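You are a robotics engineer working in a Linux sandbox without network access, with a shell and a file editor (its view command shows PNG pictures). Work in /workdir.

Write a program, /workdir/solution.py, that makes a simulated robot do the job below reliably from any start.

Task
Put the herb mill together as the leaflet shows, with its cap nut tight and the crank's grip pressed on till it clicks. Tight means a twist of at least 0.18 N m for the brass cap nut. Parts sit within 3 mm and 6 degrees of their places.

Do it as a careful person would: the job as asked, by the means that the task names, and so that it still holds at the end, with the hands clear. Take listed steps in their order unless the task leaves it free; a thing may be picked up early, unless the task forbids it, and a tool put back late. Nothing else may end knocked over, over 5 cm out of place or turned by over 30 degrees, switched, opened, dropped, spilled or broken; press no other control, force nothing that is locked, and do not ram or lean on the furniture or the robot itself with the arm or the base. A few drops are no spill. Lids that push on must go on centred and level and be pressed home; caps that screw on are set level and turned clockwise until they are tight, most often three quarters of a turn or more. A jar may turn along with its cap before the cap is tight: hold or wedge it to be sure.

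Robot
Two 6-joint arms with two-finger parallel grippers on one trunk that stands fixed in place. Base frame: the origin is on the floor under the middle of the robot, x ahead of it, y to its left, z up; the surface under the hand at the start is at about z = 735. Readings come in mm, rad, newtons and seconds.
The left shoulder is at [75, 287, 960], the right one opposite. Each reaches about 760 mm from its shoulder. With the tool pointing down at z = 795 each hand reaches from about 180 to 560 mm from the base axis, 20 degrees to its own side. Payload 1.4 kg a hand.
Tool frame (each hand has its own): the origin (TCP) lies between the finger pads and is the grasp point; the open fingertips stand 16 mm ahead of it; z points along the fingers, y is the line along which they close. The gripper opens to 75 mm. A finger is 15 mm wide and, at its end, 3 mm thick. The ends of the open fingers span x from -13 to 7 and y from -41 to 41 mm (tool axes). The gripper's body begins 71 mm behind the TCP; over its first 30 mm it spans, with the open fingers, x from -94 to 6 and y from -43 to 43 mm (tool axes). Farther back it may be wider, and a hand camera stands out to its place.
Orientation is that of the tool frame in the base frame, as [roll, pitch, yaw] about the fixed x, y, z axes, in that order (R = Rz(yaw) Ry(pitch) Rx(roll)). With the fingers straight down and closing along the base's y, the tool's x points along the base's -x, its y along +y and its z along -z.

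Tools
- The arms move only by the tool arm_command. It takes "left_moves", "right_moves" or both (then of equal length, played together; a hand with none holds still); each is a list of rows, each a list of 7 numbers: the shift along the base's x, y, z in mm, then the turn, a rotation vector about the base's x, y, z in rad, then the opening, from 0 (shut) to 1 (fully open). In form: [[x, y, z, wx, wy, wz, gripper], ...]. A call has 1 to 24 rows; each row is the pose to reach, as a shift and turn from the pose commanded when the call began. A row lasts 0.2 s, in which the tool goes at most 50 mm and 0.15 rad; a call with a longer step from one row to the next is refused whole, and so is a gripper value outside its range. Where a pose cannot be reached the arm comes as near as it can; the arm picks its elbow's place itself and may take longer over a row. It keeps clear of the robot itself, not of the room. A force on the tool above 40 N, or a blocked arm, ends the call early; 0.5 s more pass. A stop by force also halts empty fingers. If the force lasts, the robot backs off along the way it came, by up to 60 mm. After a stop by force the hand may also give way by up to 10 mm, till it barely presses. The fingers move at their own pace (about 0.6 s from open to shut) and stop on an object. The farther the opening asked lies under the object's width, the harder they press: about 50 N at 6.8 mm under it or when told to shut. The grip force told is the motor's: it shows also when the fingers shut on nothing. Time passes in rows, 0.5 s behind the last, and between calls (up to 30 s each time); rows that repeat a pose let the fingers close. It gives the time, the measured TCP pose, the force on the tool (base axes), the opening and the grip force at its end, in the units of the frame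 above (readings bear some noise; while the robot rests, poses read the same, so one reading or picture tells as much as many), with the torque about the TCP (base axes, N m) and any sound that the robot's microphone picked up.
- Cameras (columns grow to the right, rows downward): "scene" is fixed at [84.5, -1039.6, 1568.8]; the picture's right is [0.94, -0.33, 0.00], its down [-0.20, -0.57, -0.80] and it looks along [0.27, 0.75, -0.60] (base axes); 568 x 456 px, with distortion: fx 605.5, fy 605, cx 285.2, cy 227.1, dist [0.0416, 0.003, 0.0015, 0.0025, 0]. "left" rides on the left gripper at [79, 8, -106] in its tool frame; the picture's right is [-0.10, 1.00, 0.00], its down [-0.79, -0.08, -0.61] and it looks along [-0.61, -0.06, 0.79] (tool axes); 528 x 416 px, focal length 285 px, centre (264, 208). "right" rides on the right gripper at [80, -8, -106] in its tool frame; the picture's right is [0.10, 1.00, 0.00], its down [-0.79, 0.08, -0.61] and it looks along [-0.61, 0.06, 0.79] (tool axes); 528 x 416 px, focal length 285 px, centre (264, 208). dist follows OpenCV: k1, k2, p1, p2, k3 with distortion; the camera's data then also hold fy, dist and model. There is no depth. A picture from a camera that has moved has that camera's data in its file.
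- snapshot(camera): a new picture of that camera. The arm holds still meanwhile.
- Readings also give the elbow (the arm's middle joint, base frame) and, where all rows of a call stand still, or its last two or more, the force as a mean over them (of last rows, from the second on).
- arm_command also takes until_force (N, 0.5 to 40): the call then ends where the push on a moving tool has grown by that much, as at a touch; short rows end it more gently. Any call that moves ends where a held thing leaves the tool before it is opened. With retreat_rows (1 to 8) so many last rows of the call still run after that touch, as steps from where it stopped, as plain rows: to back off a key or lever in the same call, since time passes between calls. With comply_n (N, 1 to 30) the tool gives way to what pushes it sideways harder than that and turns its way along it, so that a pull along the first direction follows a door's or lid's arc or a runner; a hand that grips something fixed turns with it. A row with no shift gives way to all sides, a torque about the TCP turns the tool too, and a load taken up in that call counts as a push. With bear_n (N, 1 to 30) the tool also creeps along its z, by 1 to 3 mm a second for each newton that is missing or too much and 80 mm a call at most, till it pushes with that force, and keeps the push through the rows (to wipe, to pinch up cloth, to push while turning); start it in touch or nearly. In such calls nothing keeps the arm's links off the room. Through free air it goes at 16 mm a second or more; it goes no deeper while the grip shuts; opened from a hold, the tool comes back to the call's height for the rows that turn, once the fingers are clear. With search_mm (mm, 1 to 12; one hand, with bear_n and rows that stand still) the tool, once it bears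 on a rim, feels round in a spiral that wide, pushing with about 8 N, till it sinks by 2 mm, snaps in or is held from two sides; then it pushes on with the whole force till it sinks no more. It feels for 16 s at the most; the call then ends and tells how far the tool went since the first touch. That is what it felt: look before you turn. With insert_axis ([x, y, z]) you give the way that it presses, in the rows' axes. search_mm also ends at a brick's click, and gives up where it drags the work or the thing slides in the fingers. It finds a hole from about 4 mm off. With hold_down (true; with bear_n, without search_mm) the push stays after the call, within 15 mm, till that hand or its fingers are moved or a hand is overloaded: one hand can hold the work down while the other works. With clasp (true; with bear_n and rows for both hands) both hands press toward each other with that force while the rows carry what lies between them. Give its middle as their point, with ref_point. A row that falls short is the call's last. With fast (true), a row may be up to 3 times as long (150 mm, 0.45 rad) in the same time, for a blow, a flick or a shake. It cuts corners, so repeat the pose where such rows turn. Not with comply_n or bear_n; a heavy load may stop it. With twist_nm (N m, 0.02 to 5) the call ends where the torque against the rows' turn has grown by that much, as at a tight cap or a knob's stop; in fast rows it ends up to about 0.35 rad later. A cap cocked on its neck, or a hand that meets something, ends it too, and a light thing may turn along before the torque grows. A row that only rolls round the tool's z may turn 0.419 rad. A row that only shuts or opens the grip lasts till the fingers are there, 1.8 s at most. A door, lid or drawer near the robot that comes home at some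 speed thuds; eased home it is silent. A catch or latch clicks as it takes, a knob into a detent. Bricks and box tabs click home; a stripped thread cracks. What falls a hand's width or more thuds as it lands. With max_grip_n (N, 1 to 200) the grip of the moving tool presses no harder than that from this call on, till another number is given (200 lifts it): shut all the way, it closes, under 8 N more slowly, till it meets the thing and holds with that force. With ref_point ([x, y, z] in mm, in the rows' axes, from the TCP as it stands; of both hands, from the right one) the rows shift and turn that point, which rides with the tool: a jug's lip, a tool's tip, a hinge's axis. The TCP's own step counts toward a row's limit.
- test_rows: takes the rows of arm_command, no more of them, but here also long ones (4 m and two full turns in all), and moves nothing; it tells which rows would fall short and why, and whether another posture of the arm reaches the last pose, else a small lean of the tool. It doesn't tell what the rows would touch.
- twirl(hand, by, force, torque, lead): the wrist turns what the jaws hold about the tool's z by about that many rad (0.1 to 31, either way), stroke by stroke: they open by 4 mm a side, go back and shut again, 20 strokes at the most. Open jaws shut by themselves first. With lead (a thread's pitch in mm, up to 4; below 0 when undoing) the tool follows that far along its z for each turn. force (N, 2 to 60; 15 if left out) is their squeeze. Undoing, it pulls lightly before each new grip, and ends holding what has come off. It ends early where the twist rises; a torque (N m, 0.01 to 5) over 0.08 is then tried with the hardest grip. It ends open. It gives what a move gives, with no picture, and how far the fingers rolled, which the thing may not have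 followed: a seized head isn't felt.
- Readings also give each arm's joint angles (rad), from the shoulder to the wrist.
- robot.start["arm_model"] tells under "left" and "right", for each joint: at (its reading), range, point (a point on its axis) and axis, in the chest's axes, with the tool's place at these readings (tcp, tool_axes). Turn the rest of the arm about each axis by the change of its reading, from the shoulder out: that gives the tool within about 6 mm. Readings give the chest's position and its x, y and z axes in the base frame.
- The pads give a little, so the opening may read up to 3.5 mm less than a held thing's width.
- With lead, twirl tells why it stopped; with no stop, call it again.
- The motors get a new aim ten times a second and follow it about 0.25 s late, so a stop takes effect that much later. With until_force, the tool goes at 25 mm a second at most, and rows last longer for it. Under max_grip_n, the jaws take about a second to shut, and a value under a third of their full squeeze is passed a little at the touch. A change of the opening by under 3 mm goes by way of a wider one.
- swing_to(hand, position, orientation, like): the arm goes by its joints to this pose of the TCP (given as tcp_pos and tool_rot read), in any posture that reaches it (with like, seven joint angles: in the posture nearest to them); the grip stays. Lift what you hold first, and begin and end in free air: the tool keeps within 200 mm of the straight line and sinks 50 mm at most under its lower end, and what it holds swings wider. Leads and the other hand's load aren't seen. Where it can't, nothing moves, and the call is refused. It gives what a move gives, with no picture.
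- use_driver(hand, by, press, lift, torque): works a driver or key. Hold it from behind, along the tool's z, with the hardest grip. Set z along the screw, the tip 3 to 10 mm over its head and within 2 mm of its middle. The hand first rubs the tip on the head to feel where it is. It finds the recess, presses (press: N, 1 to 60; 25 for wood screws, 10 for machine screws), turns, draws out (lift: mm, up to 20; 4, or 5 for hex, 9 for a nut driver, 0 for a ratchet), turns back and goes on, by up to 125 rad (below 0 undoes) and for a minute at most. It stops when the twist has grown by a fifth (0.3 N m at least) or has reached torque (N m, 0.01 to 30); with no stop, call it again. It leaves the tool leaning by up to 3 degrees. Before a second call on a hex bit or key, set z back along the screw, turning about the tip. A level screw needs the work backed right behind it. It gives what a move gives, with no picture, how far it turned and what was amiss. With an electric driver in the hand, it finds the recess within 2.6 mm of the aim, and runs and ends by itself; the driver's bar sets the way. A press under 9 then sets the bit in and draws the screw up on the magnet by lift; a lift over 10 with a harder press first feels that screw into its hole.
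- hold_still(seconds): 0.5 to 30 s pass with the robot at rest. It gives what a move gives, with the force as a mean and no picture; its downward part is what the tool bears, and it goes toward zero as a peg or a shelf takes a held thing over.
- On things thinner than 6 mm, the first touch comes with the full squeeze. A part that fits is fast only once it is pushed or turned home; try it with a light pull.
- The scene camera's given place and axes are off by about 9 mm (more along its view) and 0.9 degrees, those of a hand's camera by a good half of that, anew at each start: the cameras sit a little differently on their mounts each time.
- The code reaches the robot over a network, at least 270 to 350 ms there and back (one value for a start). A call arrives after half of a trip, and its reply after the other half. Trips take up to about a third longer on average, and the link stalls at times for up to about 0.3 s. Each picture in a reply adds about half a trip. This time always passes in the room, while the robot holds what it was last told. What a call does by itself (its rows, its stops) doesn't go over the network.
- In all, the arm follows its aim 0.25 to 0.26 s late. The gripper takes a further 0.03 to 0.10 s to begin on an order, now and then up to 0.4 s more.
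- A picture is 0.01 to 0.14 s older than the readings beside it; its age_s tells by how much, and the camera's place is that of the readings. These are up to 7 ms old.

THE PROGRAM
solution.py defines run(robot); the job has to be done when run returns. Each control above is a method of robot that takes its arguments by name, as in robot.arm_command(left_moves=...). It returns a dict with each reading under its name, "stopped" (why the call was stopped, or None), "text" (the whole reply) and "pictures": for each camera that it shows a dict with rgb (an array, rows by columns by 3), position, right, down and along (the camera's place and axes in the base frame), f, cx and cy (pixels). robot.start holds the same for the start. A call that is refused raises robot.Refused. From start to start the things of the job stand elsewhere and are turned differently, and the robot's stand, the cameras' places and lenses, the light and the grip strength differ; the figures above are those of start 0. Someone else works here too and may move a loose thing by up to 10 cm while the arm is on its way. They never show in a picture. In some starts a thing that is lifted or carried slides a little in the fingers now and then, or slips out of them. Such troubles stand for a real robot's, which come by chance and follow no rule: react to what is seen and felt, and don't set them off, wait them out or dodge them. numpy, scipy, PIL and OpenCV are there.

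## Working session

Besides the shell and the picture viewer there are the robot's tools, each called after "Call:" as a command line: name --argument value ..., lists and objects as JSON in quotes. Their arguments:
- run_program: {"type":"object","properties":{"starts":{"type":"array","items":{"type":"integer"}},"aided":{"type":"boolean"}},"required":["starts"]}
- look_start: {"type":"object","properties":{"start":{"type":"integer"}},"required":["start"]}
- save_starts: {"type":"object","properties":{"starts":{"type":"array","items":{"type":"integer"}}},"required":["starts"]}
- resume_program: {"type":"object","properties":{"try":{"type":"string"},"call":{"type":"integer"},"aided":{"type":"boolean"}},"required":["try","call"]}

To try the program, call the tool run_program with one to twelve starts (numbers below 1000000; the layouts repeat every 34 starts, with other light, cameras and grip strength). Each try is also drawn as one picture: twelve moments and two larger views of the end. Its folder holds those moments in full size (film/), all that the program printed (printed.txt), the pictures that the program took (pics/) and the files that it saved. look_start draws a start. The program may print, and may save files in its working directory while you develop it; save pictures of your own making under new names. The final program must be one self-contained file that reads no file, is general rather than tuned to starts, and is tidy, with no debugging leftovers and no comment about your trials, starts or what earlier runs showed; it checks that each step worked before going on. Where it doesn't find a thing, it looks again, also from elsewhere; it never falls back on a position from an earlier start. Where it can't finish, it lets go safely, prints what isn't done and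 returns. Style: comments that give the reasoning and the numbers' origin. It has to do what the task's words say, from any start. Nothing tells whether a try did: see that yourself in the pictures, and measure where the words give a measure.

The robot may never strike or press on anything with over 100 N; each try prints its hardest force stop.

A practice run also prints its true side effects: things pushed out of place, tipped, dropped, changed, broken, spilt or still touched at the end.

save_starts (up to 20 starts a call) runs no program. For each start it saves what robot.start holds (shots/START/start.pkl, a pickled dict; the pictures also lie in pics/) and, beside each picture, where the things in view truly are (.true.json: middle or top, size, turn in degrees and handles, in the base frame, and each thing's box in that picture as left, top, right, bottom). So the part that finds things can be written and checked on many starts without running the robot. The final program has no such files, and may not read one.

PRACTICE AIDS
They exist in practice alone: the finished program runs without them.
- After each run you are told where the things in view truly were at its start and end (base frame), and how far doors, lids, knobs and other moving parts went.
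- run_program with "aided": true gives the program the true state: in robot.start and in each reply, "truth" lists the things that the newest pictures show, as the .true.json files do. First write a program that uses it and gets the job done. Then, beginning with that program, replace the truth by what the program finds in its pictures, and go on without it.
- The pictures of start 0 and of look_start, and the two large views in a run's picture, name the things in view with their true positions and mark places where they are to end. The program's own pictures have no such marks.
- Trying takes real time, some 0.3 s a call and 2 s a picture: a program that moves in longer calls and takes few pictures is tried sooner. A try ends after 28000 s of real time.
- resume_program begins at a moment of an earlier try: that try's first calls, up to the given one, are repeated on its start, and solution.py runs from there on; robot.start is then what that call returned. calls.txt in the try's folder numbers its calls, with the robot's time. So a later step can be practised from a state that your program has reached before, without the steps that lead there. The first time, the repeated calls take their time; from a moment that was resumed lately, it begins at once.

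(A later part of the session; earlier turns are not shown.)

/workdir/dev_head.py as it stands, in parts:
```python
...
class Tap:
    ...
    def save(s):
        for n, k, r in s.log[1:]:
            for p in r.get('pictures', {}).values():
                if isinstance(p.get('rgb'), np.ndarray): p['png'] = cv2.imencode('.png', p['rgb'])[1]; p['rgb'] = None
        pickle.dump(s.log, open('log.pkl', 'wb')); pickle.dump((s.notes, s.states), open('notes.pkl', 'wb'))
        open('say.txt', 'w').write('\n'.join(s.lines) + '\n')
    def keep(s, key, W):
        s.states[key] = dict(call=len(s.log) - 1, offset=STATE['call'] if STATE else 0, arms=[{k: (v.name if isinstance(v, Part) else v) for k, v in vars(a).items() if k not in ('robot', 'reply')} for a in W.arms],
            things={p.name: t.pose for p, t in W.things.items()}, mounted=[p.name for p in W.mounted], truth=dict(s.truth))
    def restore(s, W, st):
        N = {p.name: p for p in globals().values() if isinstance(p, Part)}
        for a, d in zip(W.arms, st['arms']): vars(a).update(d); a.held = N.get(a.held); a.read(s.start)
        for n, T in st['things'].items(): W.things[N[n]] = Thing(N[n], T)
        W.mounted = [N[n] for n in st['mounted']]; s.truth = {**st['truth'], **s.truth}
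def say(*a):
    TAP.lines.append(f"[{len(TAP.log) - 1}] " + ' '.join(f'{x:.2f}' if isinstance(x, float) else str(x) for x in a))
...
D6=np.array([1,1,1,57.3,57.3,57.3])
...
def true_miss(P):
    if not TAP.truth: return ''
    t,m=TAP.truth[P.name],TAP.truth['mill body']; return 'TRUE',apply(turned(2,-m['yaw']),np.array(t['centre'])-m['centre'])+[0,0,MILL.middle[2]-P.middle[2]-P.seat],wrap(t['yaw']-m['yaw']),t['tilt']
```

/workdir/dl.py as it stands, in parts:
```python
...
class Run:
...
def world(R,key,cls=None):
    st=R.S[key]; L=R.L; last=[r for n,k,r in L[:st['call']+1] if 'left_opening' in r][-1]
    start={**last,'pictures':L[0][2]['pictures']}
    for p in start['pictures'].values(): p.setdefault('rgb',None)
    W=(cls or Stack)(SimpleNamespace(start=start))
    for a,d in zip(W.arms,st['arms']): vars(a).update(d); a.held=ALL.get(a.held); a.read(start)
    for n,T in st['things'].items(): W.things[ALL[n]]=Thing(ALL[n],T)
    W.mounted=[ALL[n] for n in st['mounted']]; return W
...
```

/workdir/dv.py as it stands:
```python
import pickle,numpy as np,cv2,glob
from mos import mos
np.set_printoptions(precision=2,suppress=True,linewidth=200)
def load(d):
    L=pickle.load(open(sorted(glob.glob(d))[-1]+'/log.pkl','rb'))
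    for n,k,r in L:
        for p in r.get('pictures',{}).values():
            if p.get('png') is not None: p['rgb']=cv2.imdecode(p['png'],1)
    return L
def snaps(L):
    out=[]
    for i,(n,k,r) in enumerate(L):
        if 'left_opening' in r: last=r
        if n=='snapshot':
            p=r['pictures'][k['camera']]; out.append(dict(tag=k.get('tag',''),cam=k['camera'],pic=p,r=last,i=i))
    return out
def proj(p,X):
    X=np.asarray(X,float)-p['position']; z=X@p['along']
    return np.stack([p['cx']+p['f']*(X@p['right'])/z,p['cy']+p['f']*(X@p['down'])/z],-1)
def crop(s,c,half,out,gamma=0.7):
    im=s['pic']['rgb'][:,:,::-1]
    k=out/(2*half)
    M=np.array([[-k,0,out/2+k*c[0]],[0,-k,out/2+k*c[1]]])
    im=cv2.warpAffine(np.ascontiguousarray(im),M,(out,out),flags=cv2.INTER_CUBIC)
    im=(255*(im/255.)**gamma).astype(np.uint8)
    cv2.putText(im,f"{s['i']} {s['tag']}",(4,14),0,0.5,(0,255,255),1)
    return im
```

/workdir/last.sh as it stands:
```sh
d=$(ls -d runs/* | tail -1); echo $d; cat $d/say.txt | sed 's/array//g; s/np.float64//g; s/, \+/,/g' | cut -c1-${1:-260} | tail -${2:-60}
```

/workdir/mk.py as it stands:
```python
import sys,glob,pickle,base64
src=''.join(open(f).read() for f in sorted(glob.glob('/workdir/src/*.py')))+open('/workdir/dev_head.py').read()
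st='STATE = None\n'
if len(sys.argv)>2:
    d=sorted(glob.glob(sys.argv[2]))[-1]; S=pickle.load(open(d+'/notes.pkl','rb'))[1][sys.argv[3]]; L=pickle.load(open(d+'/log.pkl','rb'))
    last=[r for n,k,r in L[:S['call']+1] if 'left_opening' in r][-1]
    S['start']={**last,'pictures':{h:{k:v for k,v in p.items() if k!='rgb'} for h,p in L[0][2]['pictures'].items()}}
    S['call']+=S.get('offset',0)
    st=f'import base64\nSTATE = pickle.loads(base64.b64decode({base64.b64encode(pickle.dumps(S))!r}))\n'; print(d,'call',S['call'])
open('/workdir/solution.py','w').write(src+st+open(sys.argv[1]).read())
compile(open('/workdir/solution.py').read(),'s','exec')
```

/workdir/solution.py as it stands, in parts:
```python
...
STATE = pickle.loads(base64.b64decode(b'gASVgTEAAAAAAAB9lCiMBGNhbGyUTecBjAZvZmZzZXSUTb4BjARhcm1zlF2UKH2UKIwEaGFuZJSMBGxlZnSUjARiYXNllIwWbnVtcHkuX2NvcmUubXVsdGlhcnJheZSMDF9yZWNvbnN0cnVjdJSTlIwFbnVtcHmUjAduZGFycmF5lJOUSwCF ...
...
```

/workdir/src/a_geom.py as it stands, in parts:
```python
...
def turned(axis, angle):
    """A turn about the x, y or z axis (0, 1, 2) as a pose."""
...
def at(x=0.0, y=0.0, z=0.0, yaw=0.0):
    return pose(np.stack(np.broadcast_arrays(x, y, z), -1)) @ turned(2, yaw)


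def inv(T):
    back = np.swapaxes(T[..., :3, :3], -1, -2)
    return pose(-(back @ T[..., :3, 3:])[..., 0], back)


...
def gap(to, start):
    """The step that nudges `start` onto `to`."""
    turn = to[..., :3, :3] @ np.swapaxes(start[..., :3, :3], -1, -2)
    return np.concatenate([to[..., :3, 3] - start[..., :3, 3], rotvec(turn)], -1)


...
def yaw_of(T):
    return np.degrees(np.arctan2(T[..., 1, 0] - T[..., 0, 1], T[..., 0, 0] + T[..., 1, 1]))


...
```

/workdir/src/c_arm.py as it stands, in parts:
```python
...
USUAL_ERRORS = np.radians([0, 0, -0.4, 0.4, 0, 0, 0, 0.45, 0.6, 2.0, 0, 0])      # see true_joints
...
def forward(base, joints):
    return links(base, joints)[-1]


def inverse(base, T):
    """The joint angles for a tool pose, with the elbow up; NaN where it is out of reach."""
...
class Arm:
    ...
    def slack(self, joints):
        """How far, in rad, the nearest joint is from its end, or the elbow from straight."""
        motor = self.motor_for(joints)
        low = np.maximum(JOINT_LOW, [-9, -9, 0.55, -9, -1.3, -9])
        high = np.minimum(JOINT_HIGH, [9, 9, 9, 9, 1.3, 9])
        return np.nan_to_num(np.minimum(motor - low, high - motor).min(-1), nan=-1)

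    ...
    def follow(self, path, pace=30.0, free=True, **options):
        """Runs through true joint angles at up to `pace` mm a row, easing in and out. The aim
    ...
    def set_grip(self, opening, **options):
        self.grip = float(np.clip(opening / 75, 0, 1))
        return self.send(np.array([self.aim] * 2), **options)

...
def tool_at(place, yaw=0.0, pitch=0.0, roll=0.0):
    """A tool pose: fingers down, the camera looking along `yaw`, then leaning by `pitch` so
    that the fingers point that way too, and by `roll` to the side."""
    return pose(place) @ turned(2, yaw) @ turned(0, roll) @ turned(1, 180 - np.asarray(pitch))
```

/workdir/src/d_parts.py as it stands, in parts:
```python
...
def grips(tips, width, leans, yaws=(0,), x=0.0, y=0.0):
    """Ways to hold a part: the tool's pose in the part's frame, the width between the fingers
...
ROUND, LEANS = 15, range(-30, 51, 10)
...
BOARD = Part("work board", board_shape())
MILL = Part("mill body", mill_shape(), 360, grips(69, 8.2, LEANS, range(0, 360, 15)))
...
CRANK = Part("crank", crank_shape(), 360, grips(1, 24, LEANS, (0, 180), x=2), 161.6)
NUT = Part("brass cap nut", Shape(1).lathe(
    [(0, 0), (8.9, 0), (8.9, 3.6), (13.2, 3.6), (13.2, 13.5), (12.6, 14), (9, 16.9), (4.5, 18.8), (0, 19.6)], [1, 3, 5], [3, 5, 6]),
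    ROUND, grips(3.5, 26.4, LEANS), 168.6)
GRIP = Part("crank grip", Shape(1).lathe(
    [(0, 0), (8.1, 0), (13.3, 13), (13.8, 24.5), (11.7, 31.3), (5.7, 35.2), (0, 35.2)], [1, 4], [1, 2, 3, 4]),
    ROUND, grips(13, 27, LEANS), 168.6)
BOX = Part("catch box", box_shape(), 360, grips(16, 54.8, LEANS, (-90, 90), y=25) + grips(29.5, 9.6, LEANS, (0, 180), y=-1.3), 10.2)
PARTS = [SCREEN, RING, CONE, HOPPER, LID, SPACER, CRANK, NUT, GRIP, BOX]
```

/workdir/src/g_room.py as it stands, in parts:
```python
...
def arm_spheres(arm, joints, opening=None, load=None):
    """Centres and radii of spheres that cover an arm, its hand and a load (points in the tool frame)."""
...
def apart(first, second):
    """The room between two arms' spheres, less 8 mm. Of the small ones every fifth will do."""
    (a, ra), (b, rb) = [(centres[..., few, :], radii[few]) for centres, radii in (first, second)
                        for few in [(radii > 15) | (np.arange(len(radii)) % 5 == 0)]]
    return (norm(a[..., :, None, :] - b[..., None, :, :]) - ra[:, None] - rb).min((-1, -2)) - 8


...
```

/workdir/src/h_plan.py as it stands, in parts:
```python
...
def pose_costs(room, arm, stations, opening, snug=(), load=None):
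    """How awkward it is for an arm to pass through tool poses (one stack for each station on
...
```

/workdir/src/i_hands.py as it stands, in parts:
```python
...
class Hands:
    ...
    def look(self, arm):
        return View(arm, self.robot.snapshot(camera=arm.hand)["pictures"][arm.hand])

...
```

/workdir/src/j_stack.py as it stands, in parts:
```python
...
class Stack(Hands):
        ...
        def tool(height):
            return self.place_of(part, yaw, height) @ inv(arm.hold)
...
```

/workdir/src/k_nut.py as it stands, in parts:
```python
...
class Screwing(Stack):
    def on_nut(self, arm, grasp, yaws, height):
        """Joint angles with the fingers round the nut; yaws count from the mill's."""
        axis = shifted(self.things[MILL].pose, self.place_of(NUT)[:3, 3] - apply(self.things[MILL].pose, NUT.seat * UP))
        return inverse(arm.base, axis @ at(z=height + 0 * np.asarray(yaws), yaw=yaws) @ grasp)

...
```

Call:
resume_program --try "030_start14" --call 487 --aided true

```text
start 14: the program ran to its end; ended at 1219 s after 49 calls; force stops 0; side effects: mill knob is still touched; picture: runs/032_start14/film.png
truly, at the start (base frame, mm): mill body middle [409.0, 32.0, 786.0], turned 0.0 degrees; brass screen middle [372.0, 223.0, 751.0], turned -30.0 degrees; ring burr middle [477.0, 387.0, 759.0], turned 2.0 degrees; cone burr middle [350.0, 357.0, 799.0], turned 52.0 degrees; red hopper middle [596.0, 46.0, 769.0], turned 156.0 degrees; hopper lid middle [575.0, -273.0, 756.0], turned -153.0 degrees; white spacer middle [514.0, 187.0, 751.0], turned -157.0 degrees; crank middle [461.0, -266.0, 757.0], turned -75.0 degrees; catch box middle [628.0, -112.0, 761.0], turned 178.0 degrees; brass cap nut middle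 [300.0, -248.0, 747.0], turned 176.0 degrees; crank grip middle [346.0, -234.0, 762.0], turned -178.0 degrees; mill work board middle [461.0, 16.0, 745.0], turned -90.0 degrees
truly, at the end (base frame, mm): mill body middle [410.0, 32.0, 786.0], turned 0.0 degrees; ring burr middle [409.0, 31.0, 820.0], turned -1.0 degrees; red hopper middle [408.0, 31.0, 849.0], turned 79.0 degrees; hopper lid middle [408.0, 29.0, 880.0], turned -55.0 degrees; white spacer middle [407.0, 29.0, 900.0], turned -145.0 degrees; crank middle [392.0, -4.0, 916.0], turned -113.0 degrees; catch box middle [630.0, -112.0, 760.0], turned 180.0 degrees; brass cap nut middle [406.0, 27.0, 926.0], turned 4.0 degrees; crank grip middle [378.0, -37.0, 925.0], turned -111.0 degrees; mill work board middle [461.0, 16.0, 745.0], turned -90.0 degrees
truly, parts that move: door lever turns from 0 (shut) to 40 (open) degrees: -0 at the start, -0 to -0 on the way, -0 at the end
```

```bash
cd /workdir; sh last.sh 300 40
```

```text
runs/032_start14
[7] [(([-2. ,-2. ,3.4]),5.0,2),(([-15. ,-33. ,-0.5]),-112.0,5),(([-2. ,-1. ,0.2]),-144.0,0),(([-2. ,-1. ,-0.2]),-54.0,0)]
[7] == crank grip right lean 10 final True 1.09 [381.2 -30.  905. ]
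[19] before closing [-1.  -0.  -0.5  0.2  0.4 -0.1]
[20] closed 26.20 27 58.00
[22] in hand 0.96153843 [ 0.5 -0.2  0.   0.   0.1 -0. ]
[30] aim [-1.8  1.8 28.4 -0.1  0.9 -0. ] [ 0.9 -0.6] {'l body': 90,'hopper': 67,'er lid': 82,'spacer': 90,'crank': 84,'ap nut': 93,'k grip': 95,'g burr': 73} ('TRUE',([-29. ,-68. ,24.6]),-111.0,6)
[36] aim [-1.2  0.4 27.1 -0.   0.6  0. ] [-0.1  0.2] {'l body': 87,'hopper': 68,'er lid': 85,'crank': 84,'ap nut': 92,'k grip': 93,'g burr': 84,'spacer': 88} ('TRUE',([-30. ,-68. ,24.6]),-111.0,6)
[39] dipped [-0.3 -0.6 15.7 -1.8 -1.5 -0. ] [-3.7 -2.8 -1.6] [(([-31. ,-69. ,11.6]),-111.0,4),(([-15. ,-34. ,-1.5]),-113.0,5)]
[41] pressed 175 171.65 [ 2.   0.5 -0.1] [(([-31. ,-67. ,3.6]),-112.0,6),(([-16. ,-34. ,-1.5]),-113.0,5),(([-1. ,-2. ,-0.2]),-55.0,0)]
[43] pressed 168 164.84 [0.9 1.4 1.6] [(([-30. ,-67. ,-2.4]),-112.0,6),(([-15. ,-34. ,-1.5]),-113.0,6),(([-1. ,-2. ,-0.2]),-55.0,0)]
[44]   !! arm_command None ['heard: snap']
[45] pressed 160 162.84 [1.2 1.2 7.4] [(([-31. ,-67. ,-4.4]),-112.0,7),(([-16. ,-34. ,-1.5]),-113.0,6),(([-2. ,-2. ,0.8]),-55.0,0)]
[47] pressed 150 161.98 [ 1.   0.8 11.8] [(([-32. ,-68. ,-5.4]),-111.0,7),(([-17. ,-35. ,-1.5]),-113.0,7),(([-2. ,-2. ,0.8]),-55.0,1)]
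[49] pressed 140 160.54 [-0.5 -0.8 13.1] [(([-32. ,-69. ,-5.4]),-111.0,8),(([-18. ,-36. ,-2.5]),-113.0,7),(([-2. ,-3. ,0.8]),-55.0,1)]
```

```bash
cd /workdir; export OPENBLAS_NUM_THREADS=1; cat > q8.py <<'E'
from dl import *
R=Run('runs/032_start14'); W=world(R,'h168',Screwing); worker,holder=W.arms
for a in W.arms: a.errors=USUAL_ERRORS; a.held=None
room=W.room; W.things[BOARD].pose=at(400,0,735,0); W.things.pop(BOX); W.things.pop(GRIP)
def put(T):
    W.things[MILL].pose=T
    for p in PARTS[:8]: W.things[p].pose=T@at(z=p.seat)
grasp=NUT.grips[3].tool; assert NUT.grips[3].lean==0
for x,y in ((330,0),(330,60),(330,130),(380,-30),(380,30),(380,90),(380,150),(420,30),(420,90),(420,150),(460,90),(460,150)):
  out=[]
  for psi in range(-165,-29,15):
    T=at(x,y,744,psi); put(T); yaws=np.arange(0,360,10)
    post=inverse(worker.base,T@at(z=173+0*yaws,yaw=yaws)@grasp); free=worker.slack(post)>0.05
    best=(0,0,0)
    for L in range(55,86,5):
        g=tool_at((42,0,-6),180,L)@at(-5.1,0,-16.3); C=T@at(z=CRANK.seat); D=C@at(11)@turned(1,15)@at(-11)
        J=inverse(holder.base,np.array([C@g,D@g,D@g@at(z=-45)])); s=holder.slack(J).min()
        if s<0.05 or not free.any(): continue
        clear=free.copy(); clear[free]=apart(arm_spheres(worker,post[free],40),arm_spheres(holder,J[0],20))>5
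        runs=np.cumprod([np.roll(clear,-n) for n in range(19)],0).sum(0).max()-1
        best=max(best,(runs,L,s))
    out.append(f'{best[0]*10:3d}/{best[1]:2d}')
  print(x,y,' '.join(out))
E
python3 q8.py
```

```text
330 0  40/70   0/60   0/ 0   0/60  40/70   0/60   0/ 0   0/ 0   0/ 0   0/ 0
330 60  40/70  40/70  20/65  20/65  40/70  40/70   0/ 0   0/ 0   0/ 0   0/ 0
330 130  20/65  40/70  40/70  40/70  40/70  40/70   0/60   0/ 0   0/ 0   0/ 0
380 -30   0/70   0/ 0   0/ 0   0/ 0   0/ 0   0/ 0   0/ 0   0/ 0   0/ 0   0/ 0
380 30  40/70  20/65  20/65  20/65  40/70   0/60   0/ 0   0/ 0   0/ 0   0/ 0
380 90  70/75  40/70  40/70  40/70  40/70  70/75   0/ 0   0/ 0   0/ 0   0/ 0
380 150  70/75  70/75  40/70  40/70  40/70  70/75   0/60   0/ 0   0/ 0   0/ 0
420 30  10/70   0/70   0/ 0   0/ 0   0/ 0   0/ 0   0/ 0   0/ 0   0/ 0   0/ 0
420 90  70/75  40/70  40/70  40/70  40/70  70/75   0/ 0   0/ 0   0/ 0   0/ 0
420 150  70/75  70/75  40/70  40/70  70/75  70/75   0/60   0/ 0   0/ 0   0/ 0
460 90  20/75  10/70   0/ 0   0/ 0   0/ 0   0/ 0   0/ 0   0/ 0   0/ 0   0/ 0
460 150  40/75  20/75  10/75   0/75  20/75  40/80   0/ 0   0/ 0   0/ 0   0/ 0
```

```bash
cd /workdir; export OPENBLAS_NUM_THREADS=1; cat > e13.py <<'E'
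def tr(*P): return [true_miss(p)[1:] for p in P]
def run(robot):
    robot=Tap(robot)
    try:
        W=Screwing(robot); robot.restore(W,STATE); arm,other=W.arms
        grasp=inv(arm.hold); mill=W.things[MILL].pose
        def now(): return yaw_of(inv(mill)@arm.tool@inv(grasp))
        def rep(s):
            W.look(arm); r=arm.reply
            say(s,now(),(gap(forward(arm.base,W.on_nut(arm,grasp,now(),168.6)),arm.tool)*D6)[:3],'lag',((arm.aim-arm.motor)*1000).round(),r['left_moment'][2],r['left_opening'],tr(NUT,CRANK))
        first,last=460,350; h=171.5
        rep('start'); arm.set_grip(0,max_grip_n=200); rep('full')
        for y in range(452,385,-8):
            done=arm.follow(W.on_nut(arm,grasp,y,h),20,free=False); rep(f'turned {y}')
            if not done or arm.reply['left_moment'][2]>0.6: break
        arm.set_grip(38); rep('open'); robot.hold_still(seconds=3); rep('later')
        W.look(other); robot.keep('end',W)
    except Exception: print(traceback.format_exc()[-500:])
    robot.save()
E
python3 mk.py e13.py 'runs/030_start14' s7
```

```text
runs/030_start14 call 484
```

Call:
resume_program --try "030_start14" --call 484 --aided true

```text
start 14: the program ran to its end; ended at 1122 s after 5 calls; force stops 0; side effects: mill crank is still touched; picture: runs/033_start14/film.png
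truly, at the start (base frame, mm): mill body middle [409.0, 32.0, 786.0], turned 0.0 degrees; brass screen middle [372.0, 223.0, 751.0], turned -30.0 degrees; ring burr middle [477.0, 387.0, 759.0], turned 2.0 degrees; cone burr middle [350.0, 357.0, 799.0], turned 52.0 degrees; red hopper middle [596.0, 46.0, 769.0], turned 156.0 degrees; hopper lid middle [575.0, -273.0, 756.0], turned -153.0 degrees; white spacer middle [514.0, 187.0, 751.0], turned -157.0 degrees; crank middle [461.0, -266.0, 757.0], turned -75.0 degrees; catch box middle [628.0, -112.0, 761.0], turned 178.0 degrees; brass cap nut middle [300.0, -248.0, 747.0], turned 176.0 degrees; crank grip middle [346.0, -234.0, 762.0], turned -178.0 degrees; mill work board middle [461.0, 16.0, 745.0], turned -90.0 degrees
truly, at the end (base frame, mm): mill body middle [410.0, 32.0, 786.0], turned 0.0 degrees; ring burr middle [409.0, 32.0, 820.0], turned -1.0 degrees; red hopper middle [408.0, 32.0, 849.0], turned 81.0 degrees; hopper lid middle [407.0, 33.0, 880.0], turned -52.0 degrees; white spacer middle [406.0, 33.0, 900.0], turned -140.0 degrees; crank middle [400.0, 0.0, 920.0], turned -98.0 degrees; catch box middle [630.0, -112.0, 760.0], turned 180.0 degrees; brass cap nut middle [404.0, 33.0, 926.0], turned 22.0 degrees; crank grip middle [352.0, -234.0, 762.0], turned -178.0 degrees; mill work board middle [461.0, 16.0, 745.0], turned -90.0 degrees; mill leaflet middle [863.0, -2.0, 868.0], turned -81.0 degrees
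_command(**{self.hand + "_moves": rows}, **options))
              ~~~~~~~~~~~~~~~~~~~~~~^^^^^^^^^^^^^^^^^^^^^^^^^^^^^^^^^^^^^^^^^^^
  File "solution.py", line 1415, in call
    try: r = getattr(s.r, name)(**k)
             ~~~~~~~~~~~~~~~~~~^^^^^
    return self._answer()
           ~~~~~~~~~~~~^^
Refused: row 1 steps farther than a row can; nothing moved
```

```bash
cd /workdir; sh last.sh 300 40
```

```text
runs/033_start14
[1] start 101.18 [-4.  -0.6 -3.6] lag [ -1. -15.   4.   5.  -1.   5.] 0.10 27.00 [(([-2. ,-5. ,3.4]),12.0,3),(([-13. ,-36. ,-1.5]),-109.0,6)]
[3] full 147.64 [-13.1  -9.5   4.5] lag [ -13.   65. -155.   19.   19.  804.] -0.02 0.00 [(([-2. ,-5. ,3.4]),12.0,3),(([-13. ,-36. ,-1.5]),-109.0,6)]
[5] REFUSED arm_command row 1 steps farther than a row can; nothing moved
```

```bash
cd /workdir; export OPENBLAS_NUM_THREADS=1; cat > q8.py <<'E'
from dl import *
R=Run('runs/032_start14'); W=world(R,'h168',Screwing); worker,holder=W.arms
for a in W.arms: a.errors=USUAL_ERRORS; a.held=None
room=W.room; W.things[BOARD].pose=at(400,0,735,0)
def put(T):
    W.things[MILL].pose=T
    for p in PARTS[:8]: W.things[p].pose=T@at(z=p.seat)
    W.things[GRIP].pose=T@at(70,0,168.6); W.things[BOX].pose=T@at(0,-49.6,10.2)
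grasp=NUT.grips[3].tool
BG=grips(16, 54.8, LEANS, (-90, 90), y=28) + grips(29.5, 9.6, LEANS, (0, 180), y=-1.3)+grips(14,16,(35,40,45,50),(90,),y=-21)
for x,y in ((340,20),(340,120),(380,20),(380,80),(380,150),(420,60),(420,140)):
  for psi in range(-165,-89,15):
    T=at(x,y,744,psi); put(T); yaws=np.arange(0,360,10); snug=[MILL]+PARTS
    post=inverse(worker.base,T@at(z=173+0*yaws,yaw=yaws)@grasp); free=worker.slack(post)>0.05
    best=(0,0,0)
    for L in range(65,91,5):
        g=tool_at((45,0,-8.5),180,L)@at(-5.1,0,-16.3); C=T@at(z=CRANK.seat)
        J=inverse(holder.base,np.array([C@g,C@g@at(z=-45)])); s=holder.slack(J).min()
        if s<0.05 or not free.any(): continue
        clear=free.copy(); clear[free]=apart(arm_spheres(worker,post[free],40),arm_spheres(holder,J[0],36))>5
        runs=np.cumprod([np.roll(clear,-n) for n in range(19)],0).sum(0).max()-1
        best=max(best,(runs,L,s))
    txt=f'{x} {y} {psi}: nut {best[0]*10}/{best[1]}'
    home=W.things[BOX].pose; kept=W.things.pop(BOX)
    for a in W.arms:
        r=[]
        for depth in (25,45,70):
            tools=np.array([g.tool for g in BG]); st=[home@at(y=-88,z=20)@tools,home@at(y=-88)@tools,home@at(y=depth-82)@tools]
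            c=pose_costs(room,a,st,30,snug[:-1]); k=c.argmin(); r.append(f'{c[k]:.1f}:{k}')
        txt+=' | '+' '.join(r)
    W.things[BOX]=kept
    ya,le,ro=np.array(list(itertools.product(range(0,181,30),range(0,51,10),range(-40,41,20)))).T
    P=tool_at((0,-28,20),ya,le,ro)@at(1.7,0,-16.3)
    for a in W.arms:
        c=pose_costs(room,a,[home@at(y=-65)@P,home@P],0,snug); k=c.argmin(); txt+=f' | push {c[k]:.1f} {ya[k]} {le[k]} {ro[k]}'
    print(txt)
E
python3 q8.py
```

```text
340 20 -165: nut 180/85 | 0.0:16 0.0:27 0.0:37 | 2.7:31 inf:0 inf:0 | push 2.4 180 0 -40 | push inf 0 0 -40
340 20 -150: nut 160/85 | 0.0:16 0.0:27 inf:0 | 1.8:31 inf:0 inf:0 | push 3.1 180 0 -20 | push inf 0 0 -40
340 20 -135: nut 80/75 | 0.0:23 0.0:27 inf:0 | 0.0:30 inf:0 inf:0 | push 3.4 180 0 -20 | push inf 0 0 -40
340 20 -120: nut 80/75 | 0.0:25 0.0:27 inf:0 | 0.0:30 inf:0 inf:0 | push inf 0 0 -40 | push inf 0 0 -40
340 20 -105: nut 120/85 | 2.5:26 5.4:27 inf:0 | 2.9:29 inf:0 inf:0 | push inf 0 0 -40 | push inf 0 0 -40
340 20 -90: nut 80/75 | inf:0 inf:0 inf:0 | inf:0 inf:0 inf:0 | push inf 0 0 -40 | push inf 0 0 -40
340 120 -165: nut 180/85 | 0.0:16 0.0:27 0.0:37 | inf:0 inf:0 inf:0 | push 2.4 180 0 -40 | push inf 0 0 -40
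340 120 -150: nut 170/85 | 0.0:27 0.0:27 inf:0 | inf:0 inf:0 inf:0 | push 3.1 180 0 -20 | push inf 0 0 -40
340 120 -135: nut 160/85 | 0.0:27 0.0:27 inf:0 | inf:0 inf:0 inf:0 | push 4.4 180 0 -20 | push inf 0 0 -40
340 120 -120: nut 140/85 | 0.0:27 0.0:27 inf:0 | inf:0 inf:0 inf:0 | push inf 0 0 -40 | push inf 0 0 -40
340 120 -105: nut 130/85 | 2.5:26 3.0:27 inf:0 | inf:0 inf:0 inf:0 | push inf 0 0 -40 | push inf 0 0 -40
340 120 -90: nut 110/85 | inf:0 inf:0 inf:0 | inf:0 inf:0 inf:0 | push inf 0 0 -40 | push inf 0 0 -40
380 20 -165: nut 90/85 | 0.0:16 0.0:36 0.0:37 | 0.0:33 inf:0 inf:0 | push 2.4 180 0 -40 | push inf 0 0 -40
380 20 -150: nut 80/85 | 0.0:16 0.0:27 0.0:37 | 0.0:32 inf:0 inf:0 | push 3.1 180 0 -20 | push inf 0 0 -40
380 20 -135: nut 30/80 | 0.0:21 0.0:27 inf:0 | 0.0:31 inf:0 inf:0 | push 3.1 180 0 -20 | push inf 0 0 -40
380 20 -120: nut 80/85 | 0.0:22 0.0:27 inf:0 | 0.0:30 inf:0 inf:0 | push 3.1 180 0 -20 | push 3.1 180 0 -20
380 20 -105: nut 90/85 | 0.0:22 1.2:27 inf:0 | 0.0:30 inf:0 inf:0 | push inf 0 0 -40 | push inf 0 0 -40
380 20 -90: nut 60/75 | 0.0:19 inf:0 inf:0 | 0.0:29 inf:0 inf:0 | push inf 0 0 -40 | push inf 0 0 -40
380 80 -165: nut 180/85 | 0.0:16 0.0:36 0.0:37 | 1.5:35 inf:0 inf:0 | push 2.4 150 40 -40 | push inf 0 0 -40
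380 80 -150: nut 170/85 | 0.0:16 0.0:27 0.1:37 | inf:0 inf:0 inf:0 | push 3.1 180 0 -20 | push inf 0 0 -40
380 80 -135: nut 160/85 | 0.0:21 0.0:27 inf:0 | 2.9:32 inf:0 inf:0 | push 3.1 180 0 -20 | push inf 0 0 -40
380 80 -120: nut 140/85 | 0.0:22 0.0:27 inf:0 | 1.4:32 inf:0 inf:0 | push 3.7 180 0 -20 | push inf 0 0 -40
380 80 -105: nut 130/85 | 0.0:22 0.0:27 inf:0 | 0.0:31 inf:0 inf:0 | push inf 0 0 -40 | push inf 0 0 -40
380 80 -90: nut 140/90 | 0.0:19 0.1:18 inf:0 | 0.0:30 inf:0 inf:0 | push inf 0 0 -40 | push inf 0 0 -40
380 150 -165: nut 180/90 | 0.0:0 0.0:36 0.0:37 | inf:0 inf:0 inf:0 | push 2.4 150 40 -40 | push inf 0 0 -40
380 150 -150: nut 180/90 | 0.0:16 0.0:27 0.0:37 | inf:0 inf:0 inf:0 | push 3.1 180 0 -20 | push inf 0 0 -40
380 150 -135: nut 170/85 | 0.0:27 0.0:27 inf:0 | inf:0 inf:0 inf:0 | push 3.1 180 0 -20 | push inf 0 0 -40
380 150 -120: nut 150/85 | 0.0:22 0.0:27 inf:0 | inf:0 inf:0 inf:0 | push 4.4 180 0 -20 | push inf 0 0 -40
380 150 -105: nut 140/85 | 0.0:22 0.0:27 inf:0 | 0.0:34 inf:0 inf:0 | push inf 0 0 -40 | push inf 0 0 -40
380 150 -90: nut 150/90 | 0.0:18 0.0:18 inf:0 | 0.0:33 inf:0 inf:0 | push inf 0 0 -40 | push inf 0 0 -40
420 60 -165: nut 70/85 | 0.0:16 0.0:36 0.0:37 | 0.0:34 inf:0 inf:0 | push 2.4 150 40 -40 | push inf 0 0 -40
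420 60 -150: nut 70/85 | 0.0:16 0.0:36 0.0:37 | 0.0:33 inf:0 inf:0 | push 2.4 180 0 -40 | push inf 0 0 -40
420 60 -135: nut 70/85 | 0.0:16 0.0:27 0.7:37 | 0.0:32 inf:0 inf:0 | push 3.0 180 0 -40 | push inf 0 0 -40
420 60 -120: nut 70/85 | 0.0:19 0.0:27 inf:0 | 0.0:31 4.5:17 inf:0 | push 3.1 0 0 20 | push inf 0 0 -40
420 60 -105: nut 70/85 | 0.0:18 0.0:18 inf:0 | 0.0:31 inf:0 inf:0 | push 3.1 0 0 20 | push 3.1 180 0 -20
420 60 -90: nut 40/75 | 0.0:19 1.8:18 inf:0 | 0.0:30 inf:0 inf:0 | push 3.1 0 0 20 | push 3.1 180 0 -20
420 140 -165: nut 180/90 | 0.0:0 0.0:36 0.0:37 | inf:0 inf:0 inf:0 | push 2.4 150 40 -40 | push inf 0 0 -40
420 140 -150: nut 180/90 | 0.0:16 0.0:36 0.0:37 | inf:0 inf:0 inf:0 | push 2.4 180 0 -40 | push inf 0 0 -40
420 140 -135: nut 170/85 | 0.0:16 0.0:27 0.9:37 | 0.0:35 inf:0 inf:0 | push 2.4 180 0 -40 | push inf 0 0 -40
420 140 -120: nut 150/85 | 0.0:19 0.0:27 inf:0 | 0.0:34 inf:0 inf:0 | push 3.1 180 0 -20 | push inf 0 0 -40
420 140 -105: nut 170/90 | 0.0:18 0.0:18 inf:0 | 0.0:33 inf:0 inf:0 | push 3.1 0 0 20 | push inf 0 0 -40
420 140 -90: nut 150/90 | 0.0:18 0.0:18 inf:0 | 0.0:32 inf:0 inf:0 | push 3.1 0 0 20 | push inf 0 0 -40
```

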